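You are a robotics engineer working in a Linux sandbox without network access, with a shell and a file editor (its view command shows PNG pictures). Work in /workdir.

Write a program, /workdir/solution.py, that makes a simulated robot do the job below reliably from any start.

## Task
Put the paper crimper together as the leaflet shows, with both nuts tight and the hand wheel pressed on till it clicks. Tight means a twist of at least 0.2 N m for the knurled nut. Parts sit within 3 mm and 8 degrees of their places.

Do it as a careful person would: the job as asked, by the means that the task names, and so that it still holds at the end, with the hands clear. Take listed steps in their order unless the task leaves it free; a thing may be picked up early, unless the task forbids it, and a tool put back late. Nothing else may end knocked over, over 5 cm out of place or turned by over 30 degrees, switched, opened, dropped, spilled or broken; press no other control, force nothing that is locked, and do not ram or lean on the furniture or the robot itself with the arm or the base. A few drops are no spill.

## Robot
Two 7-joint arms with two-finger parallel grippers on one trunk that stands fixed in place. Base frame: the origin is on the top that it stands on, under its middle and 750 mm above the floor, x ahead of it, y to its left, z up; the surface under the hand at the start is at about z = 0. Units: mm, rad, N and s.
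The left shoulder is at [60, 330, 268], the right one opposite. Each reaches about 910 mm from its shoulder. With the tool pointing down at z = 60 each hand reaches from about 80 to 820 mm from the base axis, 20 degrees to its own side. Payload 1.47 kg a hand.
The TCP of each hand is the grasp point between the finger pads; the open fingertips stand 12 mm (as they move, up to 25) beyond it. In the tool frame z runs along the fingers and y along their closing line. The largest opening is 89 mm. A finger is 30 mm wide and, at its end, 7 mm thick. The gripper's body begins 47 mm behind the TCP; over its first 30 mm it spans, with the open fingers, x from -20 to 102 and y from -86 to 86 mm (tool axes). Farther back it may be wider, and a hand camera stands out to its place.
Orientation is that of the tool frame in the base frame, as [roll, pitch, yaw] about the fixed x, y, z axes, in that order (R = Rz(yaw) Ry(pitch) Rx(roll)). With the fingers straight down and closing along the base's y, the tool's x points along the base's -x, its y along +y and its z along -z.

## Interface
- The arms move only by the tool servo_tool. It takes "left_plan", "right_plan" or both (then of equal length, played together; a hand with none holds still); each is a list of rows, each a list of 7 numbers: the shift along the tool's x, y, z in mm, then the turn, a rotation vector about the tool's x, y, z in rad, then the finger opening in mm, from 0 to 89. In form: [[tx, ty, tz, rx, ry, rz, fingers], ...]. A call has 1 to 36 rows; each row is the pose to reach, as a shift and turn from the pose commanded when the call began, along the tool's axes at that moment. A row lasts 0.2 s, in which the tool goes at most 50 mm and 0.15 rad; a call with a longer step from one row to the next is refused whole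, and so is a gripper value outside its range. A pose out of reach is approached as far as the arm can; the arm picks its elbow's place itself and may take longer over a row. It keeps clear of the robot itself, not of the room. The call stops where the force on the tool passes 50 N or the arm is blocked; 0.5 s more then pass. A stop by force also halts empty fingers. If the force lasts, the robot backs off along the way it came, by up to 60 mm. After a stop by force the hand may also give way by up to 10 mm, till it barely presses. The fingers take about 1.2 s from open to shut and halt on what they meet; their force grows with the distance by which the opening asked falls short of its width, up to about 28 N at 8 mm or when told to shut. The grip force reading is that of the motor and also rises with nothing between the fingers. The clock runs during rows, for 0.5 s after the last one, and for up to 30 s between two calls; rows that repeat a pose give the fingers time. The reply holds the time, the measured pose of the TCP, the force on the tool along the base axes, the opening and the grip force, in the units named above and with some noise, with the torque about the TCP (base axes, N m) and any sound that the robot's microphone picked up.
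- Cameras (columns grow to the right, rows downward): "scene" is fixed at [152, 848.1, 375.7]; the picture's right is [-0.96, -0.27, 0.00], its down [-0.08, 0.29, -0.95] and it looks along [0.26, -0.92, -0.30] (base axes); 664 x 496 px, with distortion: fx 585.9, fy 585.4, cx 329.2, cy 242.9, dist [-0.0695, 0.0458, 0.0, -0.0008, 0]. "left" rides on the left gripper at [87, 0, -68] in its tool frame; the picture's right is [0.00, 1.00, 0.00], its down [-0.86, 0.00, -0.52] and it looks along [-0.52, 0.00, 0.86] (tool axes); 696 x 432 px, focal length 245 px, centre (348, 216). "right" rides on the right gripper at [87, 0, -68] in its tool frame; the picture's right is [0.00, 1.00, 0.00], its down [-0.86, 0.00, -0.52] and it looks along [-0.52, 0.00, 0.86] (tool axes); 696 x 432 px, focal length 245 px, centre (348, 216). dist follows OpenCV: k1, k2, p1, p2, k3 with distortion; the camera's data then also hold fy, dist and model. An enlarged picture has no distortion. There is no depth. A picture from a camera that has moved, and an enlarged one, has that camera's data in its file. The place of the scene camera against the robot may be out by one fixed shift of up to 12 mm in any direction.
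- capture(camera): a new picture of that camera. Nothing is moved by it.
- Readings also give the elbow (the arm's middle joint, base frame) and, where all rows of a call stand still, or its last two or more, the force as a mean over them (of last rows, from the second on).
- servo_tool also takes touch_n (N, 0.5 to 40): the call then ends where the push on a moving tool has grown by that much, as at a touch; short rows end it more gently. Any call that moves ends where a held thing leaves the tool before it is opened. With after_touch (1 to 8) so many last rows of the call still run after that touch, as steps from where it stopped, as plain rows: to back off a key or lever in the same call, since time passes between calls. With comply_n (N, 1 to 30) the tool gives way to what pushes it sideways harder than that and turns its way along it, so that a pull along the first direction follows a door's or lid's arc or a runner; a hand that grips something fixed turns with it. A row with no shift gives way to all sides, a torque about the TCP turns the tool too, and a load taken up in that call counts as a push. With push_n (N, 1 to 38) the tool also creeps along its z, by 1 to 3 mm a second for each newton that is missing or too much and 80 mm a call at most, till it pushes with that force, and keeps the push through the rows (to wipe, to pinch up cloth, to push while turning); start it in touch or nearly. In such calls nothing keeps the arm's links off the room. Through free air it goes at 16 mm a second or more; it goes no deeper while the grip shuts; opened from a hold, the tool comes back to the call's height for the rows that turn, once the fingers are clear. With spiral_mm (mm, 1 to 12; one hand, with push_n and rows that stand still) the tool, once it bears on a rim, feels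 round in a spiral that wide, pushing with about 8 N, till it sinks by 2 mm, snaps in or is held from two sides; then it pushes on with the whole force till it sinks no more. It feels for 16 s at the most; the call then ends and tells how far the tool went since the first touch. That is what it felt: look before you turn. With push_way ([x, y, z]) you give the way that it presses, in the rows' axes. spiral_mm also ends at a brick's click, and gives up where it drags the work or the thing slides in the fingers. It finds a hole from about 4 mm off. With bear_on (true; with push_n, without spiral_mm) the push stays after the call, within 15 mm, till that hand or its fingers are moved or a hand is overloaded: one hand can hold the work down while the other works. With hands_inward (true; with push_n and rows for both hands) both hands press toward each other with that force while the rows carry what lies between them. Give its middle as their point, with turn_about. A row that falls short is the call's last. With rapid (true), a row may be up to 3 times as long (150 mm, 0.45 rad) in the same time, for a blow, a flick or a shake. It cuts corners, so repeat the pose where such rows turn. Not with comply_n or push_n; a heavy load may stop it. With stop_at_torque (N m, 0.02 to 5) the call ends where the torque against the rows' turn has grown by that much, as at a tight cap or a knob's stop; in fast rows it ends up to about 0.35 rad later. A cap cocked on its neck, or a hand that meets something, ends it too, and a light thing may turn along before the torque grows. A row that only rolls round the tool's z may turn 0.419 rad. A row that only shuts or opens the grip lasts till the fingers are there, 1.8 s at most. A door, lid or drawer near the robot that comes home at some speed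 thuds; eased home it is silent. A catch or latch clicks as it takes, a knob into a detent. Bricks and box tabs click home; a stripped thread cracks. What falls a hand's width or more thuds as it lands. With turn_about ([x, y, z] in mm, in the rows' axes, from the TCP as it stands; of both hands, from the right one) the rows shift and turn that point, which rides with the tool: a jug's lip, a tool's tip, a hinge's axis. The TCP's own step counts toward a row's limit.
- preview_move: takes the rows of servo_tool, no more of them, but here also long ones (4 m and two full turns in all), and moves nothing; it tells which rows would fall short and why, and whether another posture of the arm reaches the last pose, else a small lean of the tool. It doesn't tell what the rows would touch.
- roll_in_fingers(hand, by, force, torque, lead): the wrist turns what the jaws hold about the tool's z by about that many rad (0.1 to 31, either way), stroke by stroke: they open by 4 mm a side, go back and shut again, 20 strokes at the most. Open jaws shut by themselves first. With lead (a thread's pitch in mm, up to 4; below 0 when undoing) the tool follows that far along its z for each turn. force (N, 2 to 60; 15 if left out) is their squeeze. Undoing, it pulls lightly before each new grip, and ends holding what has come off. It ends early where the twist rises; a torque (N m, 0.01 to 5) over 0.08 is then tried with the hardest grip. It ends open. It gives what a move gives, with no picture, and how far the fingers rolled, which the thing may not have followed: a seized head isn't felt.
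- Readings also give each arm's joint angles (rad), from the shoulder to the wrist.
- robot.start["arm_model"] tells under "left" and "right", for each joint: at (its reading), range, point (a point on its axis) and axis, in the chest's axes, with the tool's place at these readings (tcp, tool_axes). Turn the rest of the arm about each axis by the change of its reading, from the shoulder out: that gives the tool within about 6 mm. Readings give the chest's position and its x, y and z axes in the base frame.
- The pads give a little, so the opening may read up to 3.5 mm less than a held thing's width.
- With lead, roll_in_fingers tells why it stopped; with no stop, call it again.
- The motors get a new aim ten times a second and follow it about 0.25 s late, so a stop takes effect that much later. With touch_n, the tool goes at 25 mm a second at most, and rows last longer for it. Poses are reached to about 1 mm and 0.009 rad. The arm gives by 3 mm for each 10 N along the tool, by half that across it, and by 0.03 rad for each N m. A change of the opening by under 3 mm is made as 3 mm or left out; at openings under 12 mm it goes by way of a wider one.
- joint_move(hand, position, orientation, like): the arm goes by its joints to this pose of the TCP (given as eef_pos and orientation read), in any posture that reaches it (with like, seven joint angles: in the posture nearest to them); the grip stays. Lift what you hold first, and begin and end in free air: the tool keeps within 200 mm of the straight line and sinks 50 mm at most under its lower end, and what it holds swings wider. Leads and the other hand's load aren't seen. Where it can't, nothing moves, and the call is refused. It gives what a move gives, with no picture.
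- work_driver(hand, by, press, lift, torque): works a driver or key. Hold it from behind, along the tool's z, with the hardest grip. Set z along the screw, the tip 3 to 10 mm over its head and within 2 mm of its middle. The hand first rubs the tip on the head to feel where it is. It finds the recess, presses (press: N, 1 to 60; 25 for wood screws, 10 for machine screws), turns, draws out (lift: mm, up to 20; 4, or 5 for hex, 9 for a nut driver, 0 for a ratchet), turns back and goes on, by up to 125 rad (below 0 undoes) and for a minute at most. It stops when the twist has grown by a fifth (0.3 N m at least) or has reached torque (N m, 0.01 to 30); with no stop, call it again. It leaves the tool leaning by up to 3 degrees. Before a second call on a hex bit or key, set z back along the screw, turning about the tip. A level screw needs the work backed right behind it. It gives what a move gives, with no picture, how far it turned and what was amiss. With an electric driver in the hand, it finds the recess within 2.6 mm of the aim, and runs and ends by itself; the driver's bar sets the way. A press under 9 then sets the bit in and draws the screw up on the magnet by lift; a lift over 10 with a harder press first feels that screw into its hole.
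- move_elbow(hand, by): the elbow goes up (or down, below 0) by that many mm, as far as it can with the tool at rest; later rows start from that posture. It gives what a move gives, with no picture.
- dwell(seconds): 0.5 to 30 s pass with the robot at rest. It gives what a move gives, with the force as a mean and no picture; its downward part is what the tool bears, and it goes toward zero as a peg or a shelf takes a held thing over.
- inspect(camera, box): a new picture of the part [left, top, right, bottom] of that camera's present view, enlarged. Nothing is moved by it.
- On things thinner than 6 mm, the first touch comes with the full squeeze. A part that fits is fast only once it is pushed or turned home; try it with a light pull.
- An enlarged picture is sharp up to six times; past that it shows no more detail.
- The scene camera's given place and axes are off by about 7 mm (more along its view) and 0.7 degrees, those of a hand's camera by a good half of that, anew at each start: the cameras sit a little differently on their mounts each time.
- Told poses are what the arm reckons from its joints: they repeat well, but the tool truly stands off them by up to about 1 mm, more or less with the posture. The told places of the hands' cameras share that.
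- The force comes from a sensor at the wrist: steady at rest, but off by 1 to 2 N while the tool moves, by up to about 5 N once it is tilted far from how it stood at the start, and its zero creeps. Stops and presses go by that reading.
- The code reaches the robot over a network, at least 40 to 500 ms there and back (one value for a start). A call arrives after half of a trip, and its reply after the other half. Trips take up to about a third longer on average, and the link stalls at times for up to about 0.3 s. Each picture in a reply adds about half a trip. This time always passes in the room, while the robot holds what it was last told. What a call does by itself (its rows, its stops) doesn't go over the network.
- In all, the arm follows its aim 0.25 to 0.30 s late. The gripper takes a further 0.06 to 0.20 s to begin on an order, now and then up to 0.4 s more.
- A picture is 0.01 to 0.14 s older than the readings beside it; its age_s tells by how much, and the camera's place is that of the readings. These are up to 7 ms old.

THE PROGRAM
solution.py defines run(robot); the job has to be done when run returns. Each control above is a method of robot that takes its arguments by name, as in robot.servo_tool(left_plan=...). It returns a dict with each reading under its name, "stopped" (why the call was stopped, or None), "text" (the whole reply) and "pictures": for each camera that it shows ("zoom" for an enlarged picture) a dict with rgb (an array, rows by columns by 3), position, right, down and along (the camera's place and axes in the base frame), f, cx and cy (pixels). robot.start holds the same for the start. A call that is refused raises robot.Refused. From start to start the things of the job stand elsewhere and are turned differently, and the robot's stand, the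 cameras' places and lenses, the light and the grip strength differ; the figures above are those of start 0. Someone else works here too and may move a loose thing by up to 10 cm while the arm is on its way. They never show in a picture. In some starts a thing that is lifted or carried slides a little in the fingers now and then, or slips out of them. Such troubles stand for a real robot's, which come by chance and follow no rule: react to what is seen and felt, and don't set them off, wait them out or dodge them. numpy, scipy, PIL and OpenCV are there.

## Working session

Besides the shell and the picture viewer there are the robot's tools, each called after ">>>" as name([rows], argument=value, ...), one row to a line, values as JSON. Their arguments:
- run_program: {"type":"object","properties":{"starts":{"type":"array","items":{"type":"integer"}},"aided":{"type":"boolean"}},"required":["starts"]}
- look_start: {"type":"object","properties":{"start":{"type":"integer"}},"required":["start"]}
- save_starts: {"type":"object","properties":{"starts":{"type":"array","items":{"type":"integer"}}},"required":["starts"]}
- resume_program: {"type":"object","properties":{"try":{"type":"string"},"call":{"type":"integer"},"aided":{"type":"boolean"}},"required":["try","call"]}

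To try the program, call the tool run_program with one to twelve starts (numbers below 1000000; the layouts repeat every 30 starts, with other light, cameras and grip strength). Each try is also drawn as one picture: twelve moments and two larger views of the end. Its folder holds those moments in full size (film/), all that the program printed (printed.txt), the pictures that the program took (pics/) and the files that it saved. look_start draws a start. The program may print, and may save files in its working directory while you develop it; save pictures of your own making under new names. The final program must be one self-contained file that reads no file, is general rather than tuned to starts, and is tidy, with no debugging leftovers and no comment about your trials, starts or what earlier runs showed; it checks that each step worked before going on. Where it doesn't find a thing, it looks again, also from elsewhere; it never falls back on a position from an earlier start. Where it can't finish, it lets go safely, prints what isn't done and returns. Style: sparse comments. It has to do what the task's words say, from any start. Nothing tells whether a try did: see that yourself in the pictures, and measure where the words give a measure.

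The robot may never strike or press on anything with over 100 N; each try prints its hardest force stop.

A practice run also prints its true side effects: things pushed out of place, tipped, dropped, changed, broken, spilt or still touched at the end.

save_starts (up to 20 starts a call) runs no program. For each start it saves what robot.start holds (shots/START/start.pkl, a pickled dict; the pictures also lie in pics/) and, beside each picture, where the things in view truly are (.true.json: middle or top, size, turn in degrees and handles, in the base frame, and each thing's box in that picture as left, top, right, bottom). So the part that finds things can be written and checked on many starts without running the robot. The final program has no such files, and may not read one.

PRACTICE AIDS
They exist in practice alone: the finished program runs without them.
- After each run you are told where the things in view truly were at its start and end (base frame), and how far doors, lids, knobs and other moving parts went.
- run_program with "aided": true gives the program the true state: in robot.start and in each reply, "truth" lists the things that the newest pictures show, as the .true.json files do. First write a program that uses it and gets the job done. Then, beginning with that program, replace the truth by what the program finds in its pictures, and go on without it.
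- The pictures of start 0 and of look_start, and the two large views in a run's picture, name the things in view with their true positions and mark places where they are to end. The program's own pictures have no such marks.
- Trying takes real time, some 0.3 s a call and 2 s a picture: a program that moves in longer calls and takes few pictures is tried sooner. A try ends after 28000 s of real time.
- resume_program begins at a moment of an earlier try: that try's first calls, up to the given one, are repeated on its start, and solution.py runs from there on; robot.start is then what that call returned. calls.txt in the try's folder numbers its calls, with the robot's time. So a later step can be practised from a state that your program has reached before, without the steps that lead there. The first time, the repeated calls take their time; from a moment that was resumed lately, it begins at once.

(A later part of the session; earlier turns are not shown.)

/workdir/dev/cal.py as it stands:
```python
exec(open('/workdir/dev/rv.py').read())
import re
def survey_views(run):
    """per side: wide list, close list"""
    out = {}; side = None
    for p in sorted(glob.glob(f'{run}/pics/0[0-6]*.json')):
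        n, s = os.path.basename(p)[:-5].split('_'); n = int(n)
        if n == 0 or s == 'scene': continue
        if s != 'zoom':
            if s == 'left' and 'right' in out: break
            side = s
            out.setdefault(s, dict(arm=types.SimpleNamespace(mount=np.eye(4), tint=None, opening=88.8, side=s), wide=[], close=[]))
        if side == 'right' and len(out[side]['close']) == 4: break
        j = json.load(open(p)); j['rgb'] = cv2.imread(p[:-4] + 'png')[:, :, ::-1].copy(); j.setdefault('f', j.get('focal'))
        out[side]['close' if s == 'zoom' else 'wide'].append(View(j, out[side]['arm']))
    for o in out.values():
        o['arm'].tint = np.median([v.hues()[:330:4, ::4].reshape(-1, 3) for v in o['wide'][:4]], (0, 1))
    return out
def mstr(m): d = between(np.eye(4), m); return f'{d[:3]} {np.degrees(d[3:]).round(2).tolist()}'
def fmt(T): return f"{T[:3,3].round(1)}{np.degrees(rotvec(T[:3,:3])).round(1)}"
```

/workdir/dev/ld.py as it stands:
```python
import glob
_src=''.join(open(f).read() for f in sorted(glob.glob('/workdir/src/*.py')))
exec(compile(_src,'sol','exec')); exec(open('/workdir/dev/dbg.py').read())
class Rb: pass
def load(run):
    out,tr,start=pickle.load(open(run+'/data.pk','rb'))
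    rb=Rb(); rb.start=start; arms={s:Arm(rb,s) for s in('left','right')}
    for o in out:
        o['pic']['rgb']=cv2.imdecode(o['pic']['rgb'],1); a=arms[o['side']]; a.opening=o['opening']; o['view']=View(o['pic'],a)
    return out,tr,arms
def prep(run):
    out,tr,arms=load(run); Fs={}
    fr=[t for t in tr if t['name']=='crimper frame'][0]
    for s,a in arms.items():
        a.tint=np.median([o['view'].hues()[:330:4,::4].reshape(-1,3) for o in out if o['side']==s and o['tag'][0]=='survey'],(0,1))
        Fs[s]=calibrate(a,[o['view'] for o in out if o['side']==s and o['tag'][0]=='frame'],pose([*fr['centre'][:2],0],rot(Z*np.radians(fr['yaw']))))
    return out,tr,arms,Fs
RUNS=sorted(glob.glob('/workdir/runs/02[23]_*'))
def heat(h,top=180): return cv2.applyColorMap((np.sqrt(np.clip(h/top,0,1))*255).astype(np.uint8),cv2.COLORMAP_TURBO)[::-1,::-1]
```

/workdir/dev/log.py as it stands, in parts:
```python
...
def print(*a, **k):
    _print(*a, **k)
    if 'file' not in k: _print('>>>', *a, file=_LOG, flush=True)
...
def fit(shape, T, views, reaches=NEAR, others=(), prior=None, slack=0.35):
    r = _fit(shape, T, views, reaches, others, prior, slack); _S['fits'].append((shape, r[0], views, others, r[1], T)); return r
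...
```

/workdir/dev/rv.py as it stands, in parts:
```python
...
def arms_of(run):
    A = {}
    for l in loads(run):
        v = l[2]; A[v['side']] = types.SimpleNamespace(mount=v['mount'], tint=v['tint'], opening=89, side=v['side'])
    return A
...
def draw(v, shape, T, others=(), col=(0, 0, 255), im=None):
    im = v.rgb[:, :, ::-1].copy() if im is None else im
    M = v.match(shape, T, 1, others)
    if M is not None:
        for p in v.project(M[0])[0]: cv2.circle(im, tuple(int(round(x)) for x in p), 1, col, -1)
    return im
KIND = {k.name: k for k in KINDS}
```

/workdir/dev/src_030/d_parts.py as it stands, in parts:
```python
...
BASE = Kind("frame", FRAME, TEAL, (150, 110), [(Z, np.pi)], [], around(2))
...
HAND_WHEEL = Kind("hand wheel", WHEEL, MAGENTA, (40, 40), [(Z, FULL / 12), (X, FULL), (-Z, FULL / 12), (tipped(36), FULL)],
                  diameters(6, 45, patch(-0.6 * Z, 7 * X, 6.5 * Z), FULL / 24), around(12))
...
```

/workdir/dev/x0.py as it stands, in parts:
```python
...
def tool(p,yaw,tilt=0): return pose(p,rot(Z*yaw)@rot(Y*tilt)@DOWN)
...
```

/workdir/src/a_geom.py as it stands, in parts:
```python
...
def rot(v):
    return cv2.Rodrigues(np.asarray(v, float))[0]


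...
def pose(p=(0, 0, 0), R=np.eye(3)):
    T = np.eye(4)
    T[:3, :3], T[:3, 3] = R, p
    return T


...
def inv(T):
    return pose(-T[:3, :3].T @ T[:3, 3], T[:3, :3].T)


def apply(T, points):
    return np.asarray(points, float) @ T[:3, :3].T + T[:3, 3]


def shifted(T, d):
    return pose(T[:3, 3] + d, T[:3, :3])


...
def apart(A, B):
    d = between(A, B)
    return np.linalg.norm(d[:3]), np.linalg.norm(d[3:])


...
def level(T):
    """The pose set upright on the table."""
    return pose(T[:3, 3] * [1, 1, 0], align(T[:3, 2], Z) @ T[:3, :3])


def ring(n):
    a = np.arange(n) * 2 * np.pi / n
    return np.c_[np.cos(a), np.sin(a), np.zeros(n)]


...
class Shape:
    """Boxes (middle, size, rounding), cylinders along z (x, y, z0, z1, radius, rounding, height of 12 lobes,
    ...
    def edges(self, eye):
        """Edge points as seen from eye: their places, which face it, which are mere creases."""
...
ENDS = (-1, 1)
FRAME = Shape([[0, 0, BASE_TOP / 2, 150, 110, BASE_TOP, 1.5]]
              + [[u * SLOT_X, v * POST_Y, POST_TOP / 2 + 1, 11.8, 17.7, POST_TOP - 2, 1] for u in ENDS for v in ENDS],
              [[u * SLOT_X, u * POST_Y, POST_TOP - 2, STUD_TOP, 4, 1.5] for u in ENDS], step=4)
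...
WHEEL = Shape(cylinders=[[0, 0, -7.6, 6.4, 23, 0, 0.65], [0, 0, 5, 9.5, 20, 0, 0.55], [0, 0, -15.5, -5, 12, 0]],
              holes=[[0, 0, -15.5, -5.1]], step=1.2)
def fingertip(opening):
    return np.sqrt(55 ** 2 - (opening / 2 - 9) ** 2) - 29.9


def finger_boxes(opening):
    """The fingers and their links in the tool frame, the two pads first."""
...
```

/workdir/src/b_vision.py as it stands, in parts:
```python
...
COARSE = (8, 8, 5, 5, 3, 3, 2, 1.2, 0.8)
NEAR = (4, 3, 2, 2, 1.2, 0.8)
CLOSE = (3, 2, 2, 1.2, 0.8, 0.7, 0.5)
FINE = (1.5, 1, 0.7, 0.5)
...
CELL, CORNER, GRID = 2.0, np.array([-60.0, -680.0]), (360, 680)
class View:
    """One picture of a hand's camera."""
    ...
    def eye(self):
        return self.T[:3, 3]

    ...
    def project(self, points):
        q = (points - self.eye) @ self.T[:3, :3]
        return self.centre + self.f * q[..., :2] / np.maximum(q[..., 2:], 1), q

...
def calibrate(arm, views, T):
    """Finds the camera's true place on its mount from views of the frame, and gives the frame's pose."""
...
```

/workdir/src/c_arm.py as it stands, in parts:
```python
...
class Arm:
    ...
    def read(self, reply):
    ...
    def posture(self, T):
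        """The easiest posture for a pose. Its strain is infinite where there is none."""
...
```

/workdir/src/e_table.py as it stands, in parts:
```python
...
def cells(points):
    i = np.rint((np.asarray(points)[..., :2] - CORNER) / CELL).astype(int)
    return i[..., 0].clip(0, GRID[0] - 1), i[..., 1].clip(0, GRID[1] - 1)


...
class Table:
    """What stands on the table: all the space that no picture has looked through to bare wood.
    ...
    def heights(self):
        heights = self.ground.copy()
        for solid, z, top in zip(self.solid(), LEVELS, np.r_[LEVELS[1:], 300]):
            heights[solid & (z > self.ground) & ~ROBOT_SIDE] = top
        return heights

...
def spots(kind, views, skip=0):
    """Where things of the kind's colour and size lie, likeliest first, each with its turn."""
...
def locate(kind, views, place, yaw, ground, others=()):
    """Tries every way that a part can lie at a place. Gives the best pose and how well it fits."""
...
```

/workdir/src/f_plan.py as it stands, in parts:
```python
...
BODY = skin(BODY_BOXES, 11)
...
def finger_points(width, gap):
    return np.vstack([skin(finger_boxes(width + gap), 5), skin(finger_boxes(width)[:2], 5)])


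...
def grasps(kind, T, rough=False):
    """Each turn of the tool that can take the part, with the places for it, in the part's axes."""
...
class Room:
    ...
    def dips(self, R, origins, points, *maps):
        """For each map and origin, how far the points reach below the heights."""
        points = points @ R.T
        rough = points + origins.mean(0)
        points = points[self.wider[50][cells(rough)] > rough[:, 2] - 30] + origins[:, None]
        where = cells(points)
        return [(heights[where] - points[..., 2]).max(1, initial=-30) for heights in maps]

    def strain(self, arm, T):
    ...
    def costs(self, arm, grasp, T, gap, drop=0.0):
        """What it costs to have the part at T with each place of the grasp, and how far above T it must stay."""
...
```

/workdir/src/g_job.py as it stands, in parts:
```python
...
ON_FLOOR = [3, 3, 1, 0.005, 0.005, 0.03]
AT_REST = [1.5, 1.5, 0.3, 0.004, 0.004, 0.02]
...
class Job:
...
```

```bash
cd /workdir; grep -n "survey\|locate nut" runs/035_start78/log.txt | cut -c1-600 | head -8; python - <<'E'
import cv2,numpy as np,glob
a=cv2.imread('runs/035_start87/v0155_none.png'); a=cv2.resize(a,None,fx=2,fy=2,interpolation=cv2.INTER_NEAREST)
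c=cv2.imread(glob.glob('runs/035_start87/v0155_locate*')[0])
print(a.shape,c.shape)
c=cv2.resize(c,(1360,int(432*1360/c.shape[1])))
w=[cv2.imread(p) for p in sorted(glob.glob('runs/035_start87/pics/1[5-7]*_right.png'))[:2]]
w=cv2.resize(np.hstack(w),(1360,422))
cv2.imwrite('/tmp/a.png',np.vstack([a,c,w]))
E
```

```text
1:#46 77s survey [242.3 -21.7   0. ][ 0. -0. 88.] [array([-0.1,  1.8, -5.9]), array([-2.8, -0.6, -2.5])] {'bea': [[392, -418], [266, -116]], 'pre': [[250, -206], [186, -158], [224, -444]], 'dri': [[210, 316], [578, 330], [576, 274], [558, -586]], 'top': [[300, 326]], 'bri': [[186, -342]], 'nut': [[286, -330], [206, 358], [210, 302], [578, 372]], 'han': [[224, 184]]}
106:#400 668s survey [242.5 -21.9   0. ][-0. -0. 88.] [array([-0.1,  1.8, -5.9]), array([-2.8, -0.6, -2.5])] {'bea': [], 'pre': [[220, -444], [22, 70]], 'dri': [[578, 330], [576, 272], [482, -594], [576, 26]], 'top': [[210, -28]], 'bri': [[186, -342]], 'nut': [[286, -330], [578, 374], [298, -122], [578, 278]], 'han': [[224, 184]]}
133:#477 803s locate nut [ 286. -330.] -> [ 286.2 -327.1   18.5][ -0.  -0. 167.] up [-0. -0.  1.] 0.67 3
155:#575 972s locate nut [578. 374.] -> [584.7 376.1  12.5][-96.   7. 144.] up [-0.9  0.   0.4] 0.22 3
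156:#584 988s locate nut [540. 464.] -> [540.7 463.4  26.5][-104.   38.  104.] up [-1.  0. -0.] 0.17 3
157:#594 1004s locate nut [548. 468.] -> [548.4 466.9  26.1][-107.   58.   82.] up [-1.   0.  -0.3] 0.17 3
158:#603 1016s locate nut [578. 418.] -> [576.2 424.2  23.3][ 46.  98. -35.] up [-1.  -0.  -0.3] 0.17 3
159:#612 1030s locate nut [566. 420.] -> [564.5 419.7  24.6][-6. 40. 16.] up [-0.6  0.   0.8] 0.15 3
(720, 1360, 3) (432, 2088, 3)
```

View /tmp/a.png

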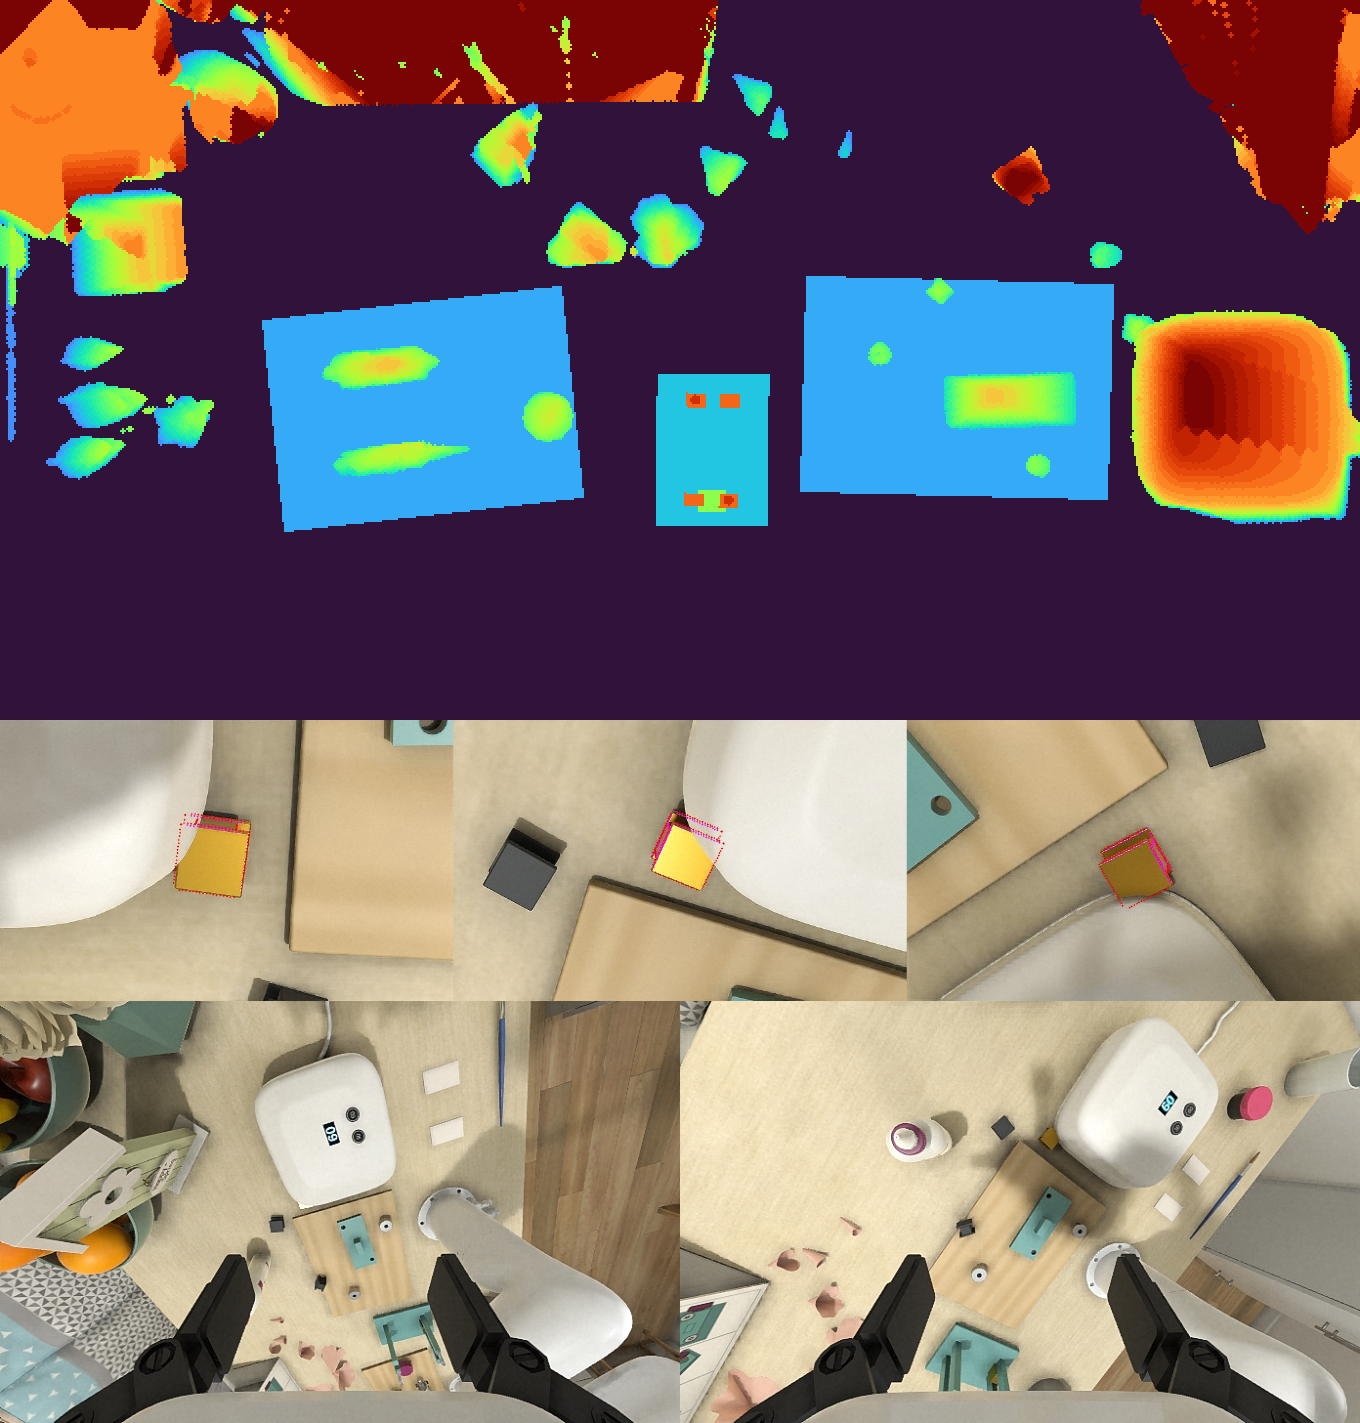

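```bash
cd /workdir; cat dev/plantest.py | head -40; cat > /tmp/t.py <<'E'
exec(open('/workdir/dev/rv.py').read())
st = pickle.load(open('/workdir/shots/0/start.pkl','rb'))
robot = types.SimpleNamespace(start=st)
job = Job(robot)
bare, ground, F, T, name, built = pickle.load(open('/workdir/runs/035_start87/none209.pk','rb'))
t = Table.__new__(Table); t.bare, t.ground = bare, ground
job.table, job.frame = t, F
kind = KIND[name]
print(T)
room = job.room((kind.shape, T), berth=2)
i,j = cells(T[:3,3])
np.set_printoptions(linewidth=250)
print(room.heights[i-24:i+14:2, j-40:j+16:2].astype(int))
arm = job.arms[1]
out=[]
for rough in (0,1):
  for g in grasps(kind,T,rough):
    R, origins = T[:3,:3]@g.R, apply(T,g.origins)
    P = pose(origins[g.costs.argmin()],R)
    tips, = room.dips(R, origins, finger_points(g.width,7), room.firm)
    body,b0 = room.dips(R, origins, BODY, room.wider[8], room.firm)
    k = np.maximum(tips+1.5, body+4).argmin()
    out.append((max(tips[k]+1.5, body[k]+4), rough, tips[k], body[k], b0[k], arm.posture(P).strain, room.strain(arm,P), R[:,2], R[:,1], R[:,0]))
for o in sorted(out,key=lambda o:o[0])[:25]: print(*[np.round(x,2) if np.ndim(x)==0 else np.round(x,2).tolist() for x in o])
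E
OMP_NUM_THREADS=1 python /tmp/t.py
```

```text
exec(open('/workdir/dev/ld.py').read())
import sys
NAMES={'bearing block':BEARING_BLOCK,'drive roller':DRIVE,'top roller':IDLER,'pressure block':PRESSURE_BLOCK,'bridge plate':PLATE,'knurled nut':KNURLED_NUT,'hand wheel':HAND_WHEEL}
def lean(P): return round(np.degrees(np.arccos(np.clip(-P[2,2],-1,1))))
for run in RUNS[int(sys.argv[1])::int(sys.argv[2])]:
    out,tr,arms,Fs=prep(run)
    job=Job.__new__(Job); job.arms=list(arms.values()); job.frame=Fs['right']; job.built=[]; job.clicked=False
    vs=[o['view'] for o in out if o['tag'][0]=='survey']; job.table=Table(vs)
    for o in out:
        if o['tag'][0]=='look': job.table.carve(o['view'])
    job.table.take(FRAME,job.frame)
    t0=time.time(); end=job.stub_end(); print(run[-2:],'end',end,round(time.time()-t0,1))
    steps=[(BEARING_BLOCK, in_slots(27)), (DRIVE, [roller_seat(AXLE_HEIGHT, end)]), (IDLER, [roller_seat(76, 1)]),(PRESSURE_BLOCK, in_slots(97)), (PLATE, [Seat(Z * POST_TOP, STUD_TOP - POST_TOP)]),(KNURLED_NUT, on_studs()), (HAND_WHEEL, [wheel_seat(end)])]
    for (n,k),(_,seats) in zip(NAMES.items(),steps):
        sp=job.spots(k,vs)
        for t in tr:
            if t['name']!=n: continue
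            p,yaw=min(sp,key=lambda s:np.linalg.norm(s[0]-t['centre'][:2]))
            zs=[o['view'] for o in out if o['tag'][0]=='part' and o['tag'][3]==t['centre']]
            T,s=locate(k,zs,p,yaw,job.ground(),job.standing()[:1]); txt=f"  {n[:3]} {t['centre'][:2]} t{t['tilt']} s{s:.2f}"
            if k is DRIVE:
                N,ag=locate(IDLER,[o['view'] for o in out if o['tag'][0]=='look' and o['side']=='left'],*job.spots(IDLER,vs)[0],job.ground()); txt+=f' idler {ag:.2f} {N[:3,3].round()}'
                job.table.take(TOP_ROLLER,N); job.table.put(TOP_ROLLER,N)
            for it in range(4):
                t0=time.time(); pl=job.plan(k,T,seats)
                if pl is None: txt+=' NONE'; break
                txt+=f" | {"ROUGH "*pl.rough}{pl.arm.side[0]} c{pl.cost:.1f} w{pl.width:.0f} g{pl.gap:.0f} {lean(T@pl.tool)}>{lean(pl.goal.T@pl.tool)}"
                job.table.take(k.shape,T)
                if pl.goal.seat:
                    a=pl.arm; a.kind,a.width,a.held=k,pl.width,inv(pl.tool)
                    txt+=f" drop{job.room().best_goal(a,[pl.goal])[1]:.0f} {time.time()-t0:.1f}s"; a.kind=None; break
                txt+=f" at{pl.goal.T[:3,3].round()} {time.time()-t0:.1f}s"; T=k.tidied(pl.goal.T)
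            seat=pl.goal.seat if pl and pl.goal.seat else seats[0]; seats.remove(seat); job.built.append((k,seat))
            if k is KNURLED_NUT: seat.T[2,3]=130
            print(txt,flush=True)
[[   0.    -0.1    1.   330.1]
 [   0.    -1.    -0.1 -459.4]
 [   1.     0.    -0.     9.8]
 [   0.     0.     0.     1. ]]
[[172 172 172 180 180 180 188 188 180 172 164 148 140 132 124 116 108 100  84  76  68  51   0   0   0   0   0   9]
 [172 172 172 180 180 180 188 188 180 172 164 148 140 132 124 116 108 100  84  76  68  54   0   0   0   0   0   9]
 [164 172 172 172 180 180 180 180 172 164 156 148 140 132 124 116 100  92  84  76  68  51   0   0   0   0   0   9]
 [164 172 172 172 172 180 180 180 172 164 156 148 140 132 124 108 100  92  84  76  68  51   0   0   0   0   0   9]
 [164 164 164 172 172 172 172 180 172 164 156 148 140 124 116 108 100  92  84  76  68  48   0   0   0   0   0   9]
 [164 164 164 164 164 172 172 172 172 164 156 140 132 124 116 108 100  92  84  76  60   0   0   0   0   0   0   9]
 [156 156 156 164 164 164 164 164 164 164 148 140 132 124 116 108 100  92  84  68  57   0   0   0   0   0   0   9]
 [148 148 156 156 156 156 156 156 156 156 148 140 132 124 116 100 100  84  68  60  51  45   0   0   0   0   0   9]
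 [140 148 148 148 148 148 148 148 148 140 148 140 132 124 116 108 100   0   0   0   0   0   0   0   0   0   0   9]
 [132 140 132 132 132 132 140 140 132 132 124 124 124 124 108 100   0   0   0   0   0   0   0   0   0   0   0   9]
 [124 124 124 124 124 124 124 124 124 124 116 116 108 108 108 100   0   0   0   0   0   0   0   0   0   0   0   9]
 [116 116 116 116 116 116 116 116 116 116 108 100 100 100  92  84   0   0   0   0   0   0   0   0   0   0   0   9]
 [100 100 100 108 108 108 108 108 108 100 100 100 100  92  84  76   0   0   0   0   0   0   0   0   0   0   0   9]
 [ 92  92 100  92 100 100  92  92  92  92  92  84  84  76  68  54   0   0   0   0   0   0   0   0   0   0   0   9]
 [ 76  84  84  84  84  84  84  84  76  76  68  68  68  54  36   0   0   0   0   0   0   0   0   0   0   0   0   9]
 [ 68  68  68  68  68  68  60  57  51  57  60  54  45   0   0   0   0   0   0   0   0   0   0   0   0   0   0   9]
 [ 54  54  51  51  51  48  42   0   0   0   0   0   0   0   0   0   0   0   0   0   0   0   0   0   0   0   0   9]
 [  0   0   0   0   0   0   0   0   0   0   0   0   0   0   0   0   0   0   0   0   0   0   0   0   0   0   0   9]
 [  0   0   0   0   0   0   0   0   0   0   0   0   0   0   0   0   0   0   0   0   0   0   0   0   0   0   0   9]]
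5.43 0 3.93 -30.0 -30.0 0.32 0.44 [-0.05, -0.38, -0.92] [0.99, -0.12, -0.0] [0.11, 0.92, -0.38]
6.38 0 4.88 -22.26 -22.26 0.3 0.6 [-0.06, -0.5, -0.87] [0.99, -0.12, -0.0] [0.1, 0.86, -0.5]
6.4 0 4.9 -5.83 -18.55 0.36 0.36 [-0.09, -0.79, -0.61] [-0.99, 0.12, 0.0] [-0.07, -0.6, 0.79]
7.57 0 6.07 -0.94 -0.94 0.29 0.75 [-0.07, -0.6, -0.79] [0.99, -0.12, -0.0] [0.09, 0.79, -0.61]
9.28 0 7.0 5.28 -1.41 0.5 0.5 [-0.1, -0.86, -0.5] [-0.99, 0.12, 0.0] [-0.06, -0.5, 0.87]
9.3 0 7.8 -21.82 -30.0 0.28 0.28 [-0.07, -0.6, -0.79] [-0.99, 0.12, 0.0] [-0.09, -0.79, 0.61]
10.85 0 9.35 -13.91 -29.78 0.28 0.28 [-0.08, -0.7, -0.71] [-0.99, 0.12, 0.0] [-0.08, -0.7, 0.71]
13.95 1 12.45 0.55 -23.45 0.17 0.17 [-0.13, -0.22, -0.97] [0.87, -0.5, -0.0] [0.48, 0.84, -0.26]
14.23 1 12.73 -26.04 -30.0 0.05 0.18 [-0.19, -0.33, -0.92] [0.87, -0.5, -0.0] [0.46, 0.8, -0.38]
14.54 1 13.04 -7.3 -23.3 0.02 0.02 [-0.18, -0.18, -0.97] [0.71, -0.71, -0.0] [0.68, 0.68, -0.26]
16.64 1 15.14 -30.0 -30.0 0.01 0.14 [-0.27, -0.27, -0.92] [0.71, -0.71, -0.0] [0.65, 0.65, -0.38]
18.42 1 16.92 -3.43 -27.43 0.01 0.01 [-0.22, -0.13, -0.97] [0.5, -0.87, 0.0] [0.84, 0.48, -0.26]
19.0 1 17.5 -20.85 -30.0 0.26 0.38 [-0.1, -0.37, -0.92] [0.97, -0.26, -0.0] [0.24, 0.89, -0.38]
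20.35 1 18.85 -9.88 -30.0 0.27 0.27 [-0.07, -0.25, -0.97] [0.97, -0.26, -0.0] [0.25, 0.93, -0.26]
21.36 1 19.86 -28.33 -30.0 0.01 0.14 [-0.33, -0.19, -0.92] [0.5, -0.87, 0.0] [0.8, 0.46, -0.38]
22.65 0 9.35 18.65 18.65 0.29 0.9 [-0.08, -0.7, -0.71] [0.99, -0.12, -0.0] [0.08, 0.7, -0.71]
24.97 1 18.21 20.97 -13.4 0.09 0.39 [-0.25, -0.43, -0.87] [0.87, -0.5, -0.0] [0.43, 0.75, -0.5]
34.27 0 32.77 25.98 25.98 0.34 1.08 [-0.09, -0.79, -0.61] [0.99, -0.12, -0.0] [0.07, 0.6, -0.79]
35.81 0 34.31 -28.2 -30.0 0.33 0.33 [-0.03, -0.26, -0.97] [0.99, -0.12, -0.0] [0.12, 0.96, -0.26]
41.59 1 40.09 -2.23 -2.23 0.47 0.47 [-0.22, -0.84, -0.5] [-0.97, 0.26, 0.0] [-0.13, -0.48, 0.87]
42.32 0 33.68 38.32 38.32 0.42 1.27 [-0.1, -0.86, -0.5] [0.99, -0.12, -0.0] [0.06, 0.5, -0.87]
42.99 1 41.49 38.09 38.09 0.33 1.07 [-0.21, -0.77, -0.61] [0.97, -0.26, -0.0] [0.16, 0.59, -0.79]
42.99 1 41.49 -9.44 -13.58 0.33 0.33 [-0.21, -0.77, -0.61] [-0.97, 0.26, 0.0] [-0.16, -0.59, 0.79]
48.85 1 47.35 21.24 21.24 0.26 0.87 [-0.18, -0.68, -0.71] [0.97, -0.26, -0.0] [0.18, 0.68, -0.71]
48.85 1 47.35 -11.32 -27.2 0.25 0.25 [-0.18, -0.68, -0.71] [-0.97, 0.26, 0.0] [-0.18, -0.68, 0.71]
```

```bash
cd /workdir; cat >> /tmp/t.py <<'E'
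print('---')
for g in grasps(kind,T,0):
    R, origins = T[:3,:3]@g.R, apply(T,g.origins)
    if abs(R[0,1])<0.9 or R[1,2]>-0.3: continue
    tips, = room.dips(R, origins, finger_points(g.width,7), room.firm)
    k=tips.argmin(); P=finger_points(g.width,7); W=P@R.T+origins[k]; d=room.firm[cells(W)]-W[:,2]; m=d.argmax()
    print(R[:,2].round(2).tolist(), tips[k].round(1), 'origin',origins[k], 'pt',P[m],W[m], room.firm[cells(W[m])], len(origins))
E
OMP_NUM_THREADS=1 python /tmp/t.py | sed -n '/---/,$p'
```

```text
---
[-0.1, -0.86, -0.5] 7.0 origin [ 333.1 -434.9   18.9] pt [-15.5 -19.6  25. ] [ 350.9 -451.    -7. ] 0.0 56
[-0.09, -0.79, -0.61] 4.9 origin [ 333.1 -434.7   23.3] pt [-15.5  13.   11.3] [ 320.2 -432.7    4.1] 9.0 59
[-0.08, -0.7, -0.71] 9.3 origin [ 333.1 -434.9   21.8] pt [-15.5  19.6  15.8] [ 313.6 -432.8   -0.3] 9.0 58
[-0.07, -0.6, -0.79] 6.1 origin [ 332.9 -436.7   24.9] pt [-15.5  13.   15.8] [ 320.3 -432.5    2.9] 9.0 62
[-0.06, -0.5, -0.87] 4.9 origin [ 332.7 -437.8   29.5] pt [-15.5  16.3  20.4] [ 316.9 -432.7    4.1] 9.0 63
[-0.05, -0.38, -0.92] 3.9 origin [ 332.5 -439.8   34.1] pt [-15.5  19.6  25. ] [ 313.6 -432.7    5.1] 9.0 62
[-0.1, -0.86, -0.5] 7.0 origin [ 333.1 -434.9   18.9] pt [15.5 19.6 25. ] [ 350.9 -451.    -7. ] 0.0 56
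[-0.09, -0.79, -0.61] 4.9 origin [ 333.1 -434.7   23.3] pt [ 15.5 -13.   11.3] [ 320.2 -432.7    4.1] 9.0 59
[-0.08, -0.7, -0.71] 9.3 origin [ 333.1 -434.9   21.8] pt [ 15.5 -19.6  15.8] [ 313.6 -432.8   -0.3] 9.0 58
[-0.07, -0.6, -0.79] 6.1 origin [ 332.9 -436.7   24.9] pt [ 15.5 -13.   15.8] [ 320.3 -432.5    2.9] 9.0 62
[-0.06, -0.5, -0.87] 4.9 origin [ 332.7 -437.8   29.5] pt [ 15.5 -16.3  20.4] [ 316.9 -432.7    4.1] 9.0 63
[-0.05, -0.38, -0.92] 3.9 origin [ 332.5 -439.8   34.1] pt [ 15.5 -19.6  25. ] [ 313.6 -432.7    5.1] 9.0 62
```

```bash
cd /workdir; ls runs/035_start83/pics | grep -n json | awk -F: '$1>330 && $1<420' | cut -d: -f2 | tr '\n' ' ' | cut -c1-900; echo; sed -n 524,542p runs/035_start83/calls.txt; grep "picked" runs/035_start83/log.txt;  grep -h "raw" runs/035_start83/log.txt | cut -c1-140 | head -30
```

```text
488_zoom.json 492_zoom.json 498_zoom.json 499_zoom.json 503_zoom.json 504_zoom.json 513_zoom.json 559_zoom.json 560_zoom.json 562_zoom.json 563_zoom.json 567_zoom.json 583_left.json 584_zoom.json 586_left.json 587_zoom.json 589_left.json 590_zoom.json 594_zoom.json 597_left.json 598_zoom.json 600_left.json 601_zoom.json 603_left.json 604_zoom.json 609_zoom.json 612_left.json 613_zoom.json 615_left.json 616_zoom.json 618_left.json 619_zoom.json 623_zoom.json 626_left.json 627_zoom.json 629_left.json 630_zoom.json 632_left.json 633_zoom.json 638_zoom.json 641_left.json 642_zoom.json 644_left.json 645_zoom.json 647_left.json 

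524 994.0 s servo_tool
525 998.0 s joint_move
526 1001.0 s joint_move
527 1001.3 s capture
528 1001.6 s inspect
529 1003.9 s joint_move
530 1004.1 s capture
531 1004.5 s inspect
532 1008.5 s joint_move
533 1008.8 s capture
534 1009.1 s inspect
535 1019.3 s joint_move
536 1021.1 s servo_tool
537 1023.4 s servo_tool
538 1023.7 s inspect
539 1025.8 s servo_tool
540 1027.7 s joint_move
541 1027.9 s capture
542 1028.2 s inspect
#63 115s picked ov 0.96 0.82 op 19.5 held [-0.1  0.   0.5] F [ 0.1  0.  -1.1]
#109 195s picked ov 0.98 0.79 op 19.5 held [-0.1  0.   0.1] F [ 0.   0.  -0.5]
#146 272s picked ov 0.84 0.46 op 28.5 held [-0.5  0.  -0.6] F [ 0.4  0.2 -1.5]
#186 344s picked ov 0.71 0.61 op 28.8 held [ 0.   0.  -0.3] F [ 0.5 -0.1 -1.5]
#222 411s picked ov 0.96 0.71 op 19.5 held [ 0.1  0.  -0.1] F [-0.1 -0.1  0.2]
#257 479s picked ov 0.8 0.85 op 19.5 held [-0.2  0.   0.2] F [ 0.   0.4 -0.1]
#281 526s picked ov 0.97 0.81 op 19.5 held [-0.2  0.  -0. ] F [ 0.3 -0.1  0.5]
#316 591s picked ov 0.98 0.86 op 14.0 held [-0.1  0.   0.1] F [-0.1  0.1 -4.9]
#355 661s picked ov 0.69 0.61 op 26.5 held [-0.4  0.  -0.1] F [-0.2 -0.1  0. ]
#447 836s picked ov 0.7 0.57 op 26.8 held [-0.5  0.   0.1] F [-0.2  0.2 -0.6]
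#65 118s   load 0.88 [-0.1 -0.3 -0.3][ 0.2 -0.5  0.1] raw [ 0.1 -0.3 -0.5] net [-0.1 -0.3 -0.3]
#69 126s   load 0.89 [-0.1  0.   0.1][-0.  -0.3 -0.1] raw [-0.2 -0.2 -0.2] net [-0.2 -0.2 -0.2]
#74 132s   load 0.88 [0. 0. 0.][-0.2 -0.1 -0. ] raw [-0.2 -0.2 -0.2] net [-0.2 -0.2 -0.2]
#111 202s   load 0.83 [-0.5 -0.3 -0.2][-0.5  0.4  0.1] raw [-0.8 -0.3  0.1] net [-0.5 -0.3 -0.2]
#115 210s   load 0.84 [ 0.1 -0.  -0.1][-0.3  0.1  0. ] raw [-0.4 -0.3 -0.3] net [-0.4 -0.3 -0.4]
#148 275s   load 0.68 [-0.6  0.4 -1.7][-0.   0.2 -0.1] raw [ 0.7  0.4 -3. ] net [-0.6  0.4 -1.7]
#152 284s   load 0.69 [ 0. -0.  0.][ 0.   0.1 -0. ] raw [ 0.7  0.3 -3. ] net [-0.6  0.4 -1.7]
#157 293s   load 0.68 [ 0.3 -0.   0.1][-0.  -0.2  0. ] raw [ 1.2  0.3 -3.1] net [-0.3  0.3 -1.6]
#188 346s   load 0.74 [-0.4  0.4  0.1][-0.   0.2 -0. ] raw [-1.   0.4  0.7] net [-0.4  0.4  0.1]
#192 355s   load 0.75 [ 0. -0.  0.][ 0.   0.  -0.1] raw [-0.9  0.3  0.8] net [-0.3  0.3  0.2]
#224 414s   load 0.80 [-0.1 -0.4  0. ][0.1 0.4 0.1] raw [-0.3 -0.4  0.2] net [-0.1 -0.4  0. ]
#228 423s   load 0.79 [-0. -0.  0.][-0.1  0.1 -0.1] raw [-0.3 -0.4  0.2] net [-0.1 -0.4  0. ]
#259 483s   load 0.79 [ 0.1 -0.4 -0.2][ 0.1  0.3 -0.3] raw [ 0.5 -0.4 -0.5] net [ 0.1 -0.4 -0.2]
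#283 530s   load 0.90 [ 0.2 -0.4 -0.1][ 0.3  0.5 -0.3] raw [ 0.6 -0.4 -0.5] net [ 0.2 -0.4 -0.1]
#287 539s   load 0.84 [ 0. -0. -0.][0.1 0.2 0. ] raw [ 0.7 -0.4 -0.5] net [ 0.3 -0.4 -0.1]
#322 599s   load 0.84 [ 0.2 -0.4  0.5][ 0.4 -0.5 -0.6] raw [-0.1 -0.4  0.8] net [ 0.2 -0.4  0.5]
#326 606s   load 0.62 [ 0.  -0.1 -0. ][ 0.  -0.1  0.1] raw [ 0.  -0.5  0.7] net [ 0.3 -0.5  0.4]
#357 668s   load 0.73 [ 0.1 -0.4 -0.1][-0.2  0.3 -0.1] raw [ 0.4 -0.4 -0.3] net [ 0.1 -0.4 -0.1]
#361 675s   load 0.75 [-0.1 -0.   0. ][-0.  0.  0.] raw [ 0.2 -0.5 -0.2] net [ 0.1 -0.5 -0.1]
#449 839s   load 0.79 [ 0.1 -0.4 -0.2][-0.1  0.3  0.1] raw [ 0.5 -0.4 -0.5] net [ 0.1 -0.4 -0.2]
#453 846s   load 0.76 [-0. -0.  0.][-0.1  0.1  0.1] raw [ 0.4 -0.4 -0.5] net [ 0.1 -0.4 -0.2]
```

```bash
cd /workdir; cat > /tmp/t.py <<'E'
exec(open('/workdir/dev/cal.py').read())
run='/workdir/runs/035_start83'; A=arms_of(run); arm=A['left']
def pic(n,op=89):
    p=glob.glob(f'{run}/pics/{n:03d}_*.json')[0]; j=json.load(open(p)); j['rgb']=cv2.imread(p[:-4]+'png')[:,:,::-1].copy(); arm.opening=op; return View(j,arm)
V=[pic(n) for n in (584,587,590)]; v=pic(594,58)
g=np.full(GRID,9.0)
T,s=locate(HAND_WHEEL,V,np.array([192,174.]),0,g); print(fmt(T),s)
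Tf,s=fit(WHEEL,T,V,NEAR+FINE); print('free',fmt(Tf),s)
print('eye',v.eye, v.T[:3,2].round(2))
for T0 in (T,Tf):
    f,s=fit(WHEEL,T0,[v],CLOSE,(),(T0,np.eye(3),AT_REST)); print(fmt(f),s)
for d in ring(6)*2.5:
    T0=shifted(T,d); f,s=fit(WHEEL,T0,[v],CLOSE,(),(T0,np.eye(3),AT_REST)); print(d,fmt(f),round(s,2))
f,s=fit(WHEEL,Tf,V+[v],NEAR+FINE); print('all',fmt(f),s)
im=[draw(x,WHEEL,T) for x in V+[v]]; im=[cv2.resize(i,(696,432)) for i in im]
cv2.imwrite('/tmp/a.png',np.vstack([np.hstack(im[:2]),np.hstack(im[2:])]))
E
OMP_NUM_THREADS=1 python /tmp/t.py
```

```text
[193.1 173.2  24.5][-0.   0.  73.1] 0.6110394646440882
free [193.1 173.2  23.3][ 0.   0.3 73.1] 0.6121523892596685
eye [213.8 180.9 194.1] [-0.4 -0.2 -0.9]
[193.6 173.3  24.5][ 0.   0.  73.1] 0.20106498134374653
[192.8 172.9  23.2][ 0.   0.3 73.2] 0.2207428320561218
[2.5 0.  0. ] [195.4 174.3  24.2][-0.  -0.  73.2] 0.78
[1.3 2.2 0. ] [195.4 174.3  24.2][-0.  -0.  73.2] 0.78
[-1.2  2.2  0. ] [192.7 175.5  24.5][ 0.  0. 73.] 0.2
[-2.5  0.   0. ] [192.5 173.4  24.5][ 0.   0.  73.2] 0.19
[-1.3 -2.2  0. ] [192.9 172.6  24.5][-0.  0. 73.] 0.2
[ 1.3 -2.2  0. ] [194.4 172.2  24.5][-0.   0.  72.9] 0.19
all [193.1 173.2  23.3][ 0.   0.3 73.1] 0.5254130543216886
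```

View /tmp/a.png

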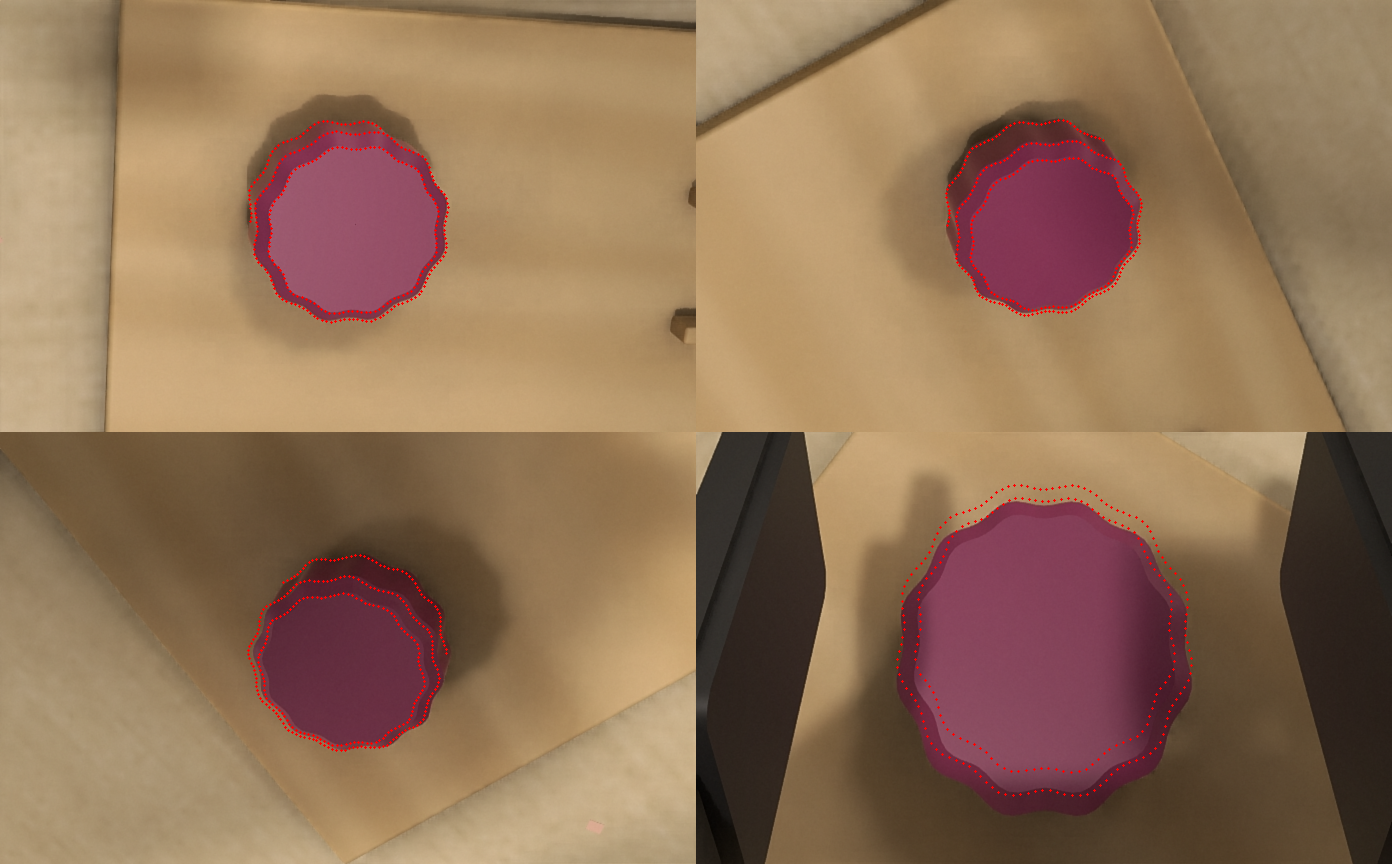

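```bash
cd /workdir; ls -d runs/0{29,30,33,35}_* | wc -l; for r in runs/0{29,30,33,35}_*; do ls $r/pics 2>/dev/null | head -20 | wc -l; done | sort | uniq -c; cat > /tmp/t.py <<'E'
exec(open('/workdir/dev/cal.py').read())
rows=[]
for run in ('035_start83','035_start85','035_start69'):
    S = survey_views('/workdir/runs/'+run); A=arms_of('/workdir/runs/'+run)
    o=S['left']; o['arm'].mount=A['left'].mount
    v=o['wide'][1]; k=4
    im=cv2.resize(v.rgb[:,:,::-1],None,fx=k,fy=k,interpolation=cv2.INTER_CUBIC)
    im=(255*(im/255.)**0.6).astype(np.uint8)
    pads=Shape(finger_boxes(88.8)[:2],step=1.5)
    eye=apply(inv(v.tool),v.eye); p,f,c=pads.edges(eye)
    for q in v.project(apply(v.tool,p[f]))[0]: cv2.circle(im,tuple(int(round((x+.5)*k-.5)) for x in q),1,(0,0,255),-1)
    rows.append(np.hstack([im[185*k:305*k,150*k:320*k],im[185*k:305*k,380*k:550*k]]))
cv2.imwrite('/tmp/a.png',np.vstack(rows))
E
OMP_NUM_THREADS=1 python /tmp/t.py
```

```text
44
     36 20
      8 6
```

View /tmp/a.png

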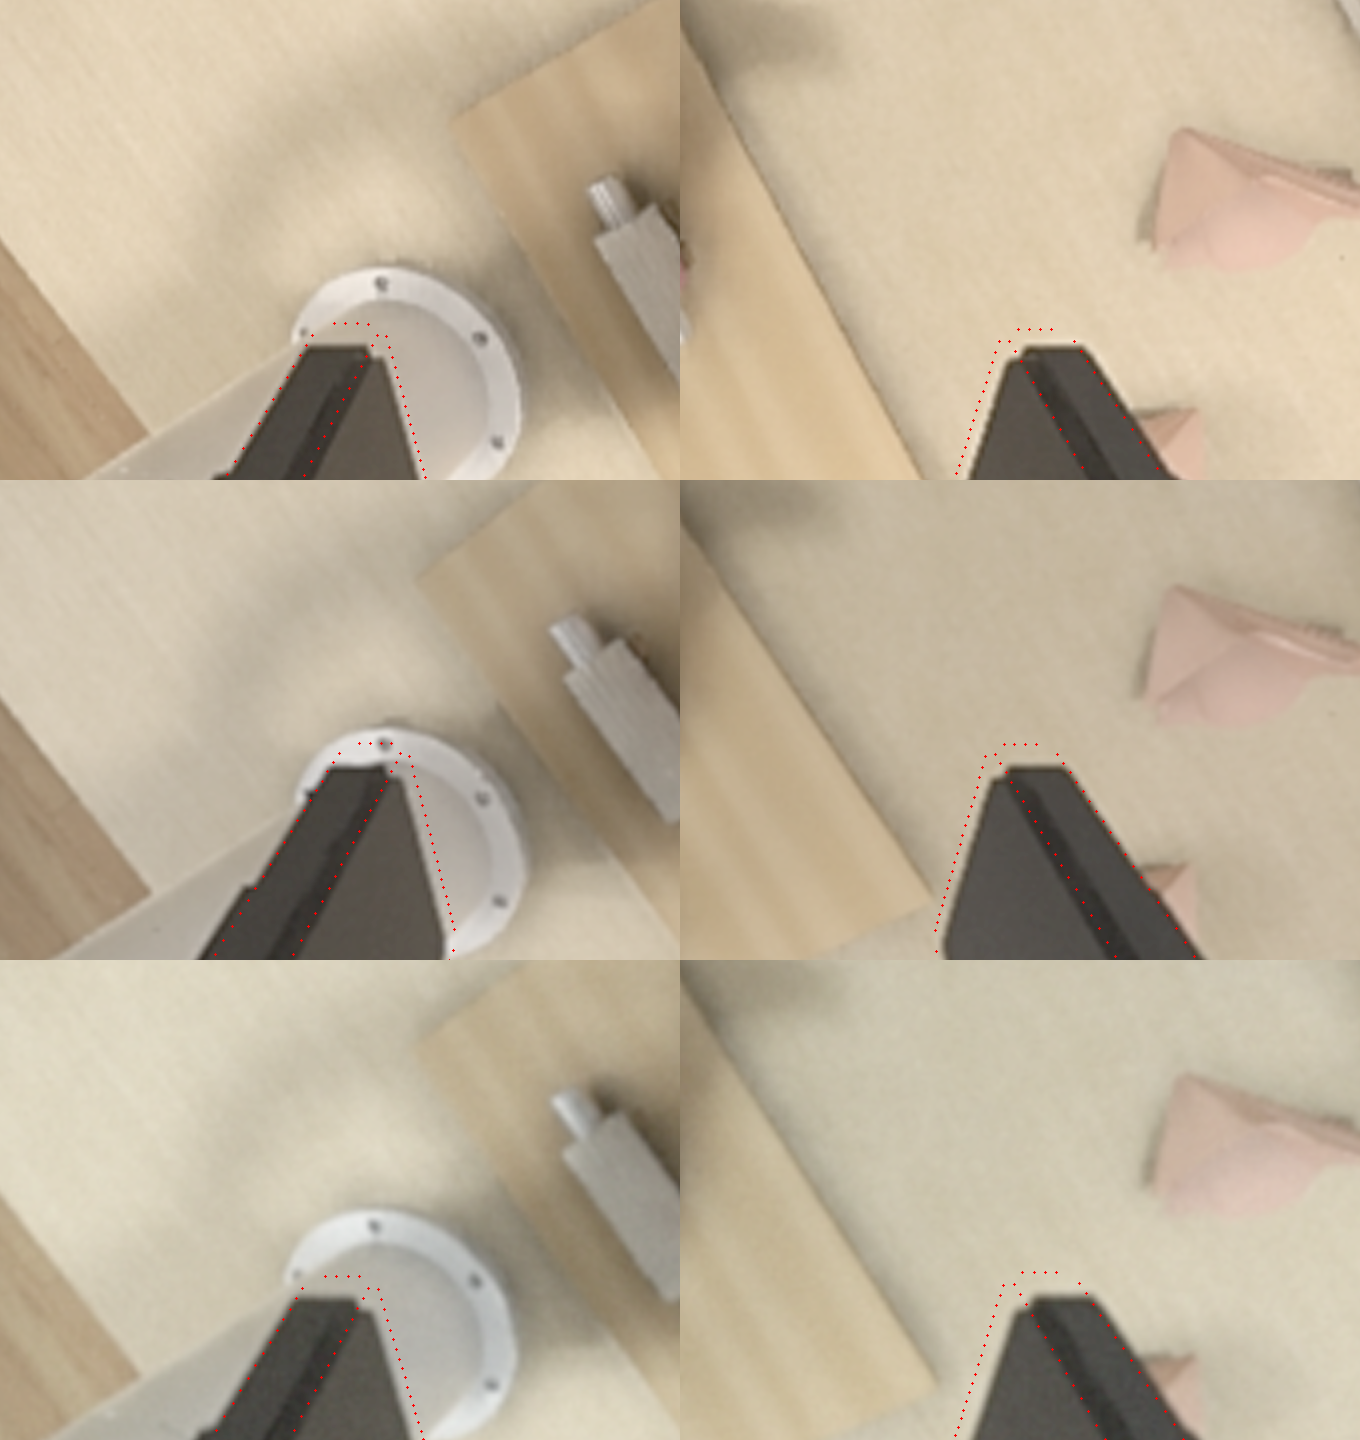

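```bash
cd /workdir; cat > /tmp/t.py <<'E'
exec(open('/workdir/dev/cal.py').read())
import sys
runs=[r for r in sorted(glob.glob('/workdir/runs/03[035]_*')) if len(glob.glob(r+'/pics/0[0-6]*json'))>20][int(sys.argv[1])::2]
out=[]
for run in runs:
    S = survey_views(run); F=None; views=[]
    for side,o in S.items():
        arm=o['arm']; views+=o['wide'][:4]
        if F is None:
            (place,yaw),=spots(BASE,views)[:1]; F=pose(np.r_[place,0],rot(Z*yaw))
        F0=F; txt=f'{run[-11:]} {side:5}'; ms=[]
        for k in range(3):
            F=calibrate(arm,o['close'],F)
            F,s=fit(FRAME,F,o['close'],COARSE+FINE,(),(level(F),np.eye(3),ON_FLOOR)); ms.append(arm.mount); txt+=f' {s:.2f}'
        # fingers
        v=o['wide'][0]; med=np.median([w.rgb for w in o['wide']],0).astype(np.uint8)
        v.rgb=med; v.__dict__.pop('tones',None); v.fingers=Shape()
        res=[]
        for u in ENDS:
            pad=Shape([[0,u*(44.4+3.6),fingertip(88.8)-2-15,29,6.2,30,0]],step=1.0)
            T,sc=fit(pad,v.tool,[v],(3,2,1.5,1,0.7),(),(v.tool,v.tool[:3,:3],[3,3,0.01,1e-4,1e-4,1e-4]))
            res+=list((inv(v.tool)@T)[:2,3])
        print(txt,f'start {np.round(apart(F0,F)[0],1)} {np.degrees(apart(F0,F)[1]):.0f} moved {apart(ms[0],ms[2])[0]:.1f} z {F[2,3]:5.1f}',mstr(arm.mount),np.round(res,2).tolist(),flush=True)
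        out.append((run,side,arm.mount,F,res))
pickle.dump(out,open(f'/tmp/cal{sys.argv[1]}.pk','wb'))
E
(OMP_NUM_THREADS=1 python /tmp/t.py 0 > /tmp/o0 2>&1 &  OMP_NUM_THREADS=1 python /tmp/t.py 1 > /tmp/o1 2>&1; wait); sort /tmp/o0 /tmp/o1
```

```text
                                                       ~~~~~^^
                                                       ~~~~~^^
           ~~~~~~~~~~~~~~~^^^^^^^^^^^^^^^^^^^^^^^^^^^^^^^^^^^^^^^
           ~~~~~~~~~~~~~~~^^^^^^^^^^^^^^^^^^^^^^^^^^^^^^^^^^^^^^^
    return _nx.concatenate(arrs, 0, dtype=dtype, casting=casting)
    return _nx.concatenate(arrs, 0, dtype=dtype, casting=casting)
    v.rgb=med; v.__dict__.pop('tones',None); v.fingers=Shape()
    v.rgb=med; v.__dict__.pop('tones',None); v.fingers=Shape()
  File "/tmp/t.py", line 17, in <module>
  File "/tmp/t.py", line 17, in <module>
  File "<string>", line 144, in __init__
  File "<string>", line 144, in __init__
Traceback (most recent call last):
Traceback (most recent call last):
ValueError: need at least one array to concatenate
ValueError: need at least one array to concatenate
```

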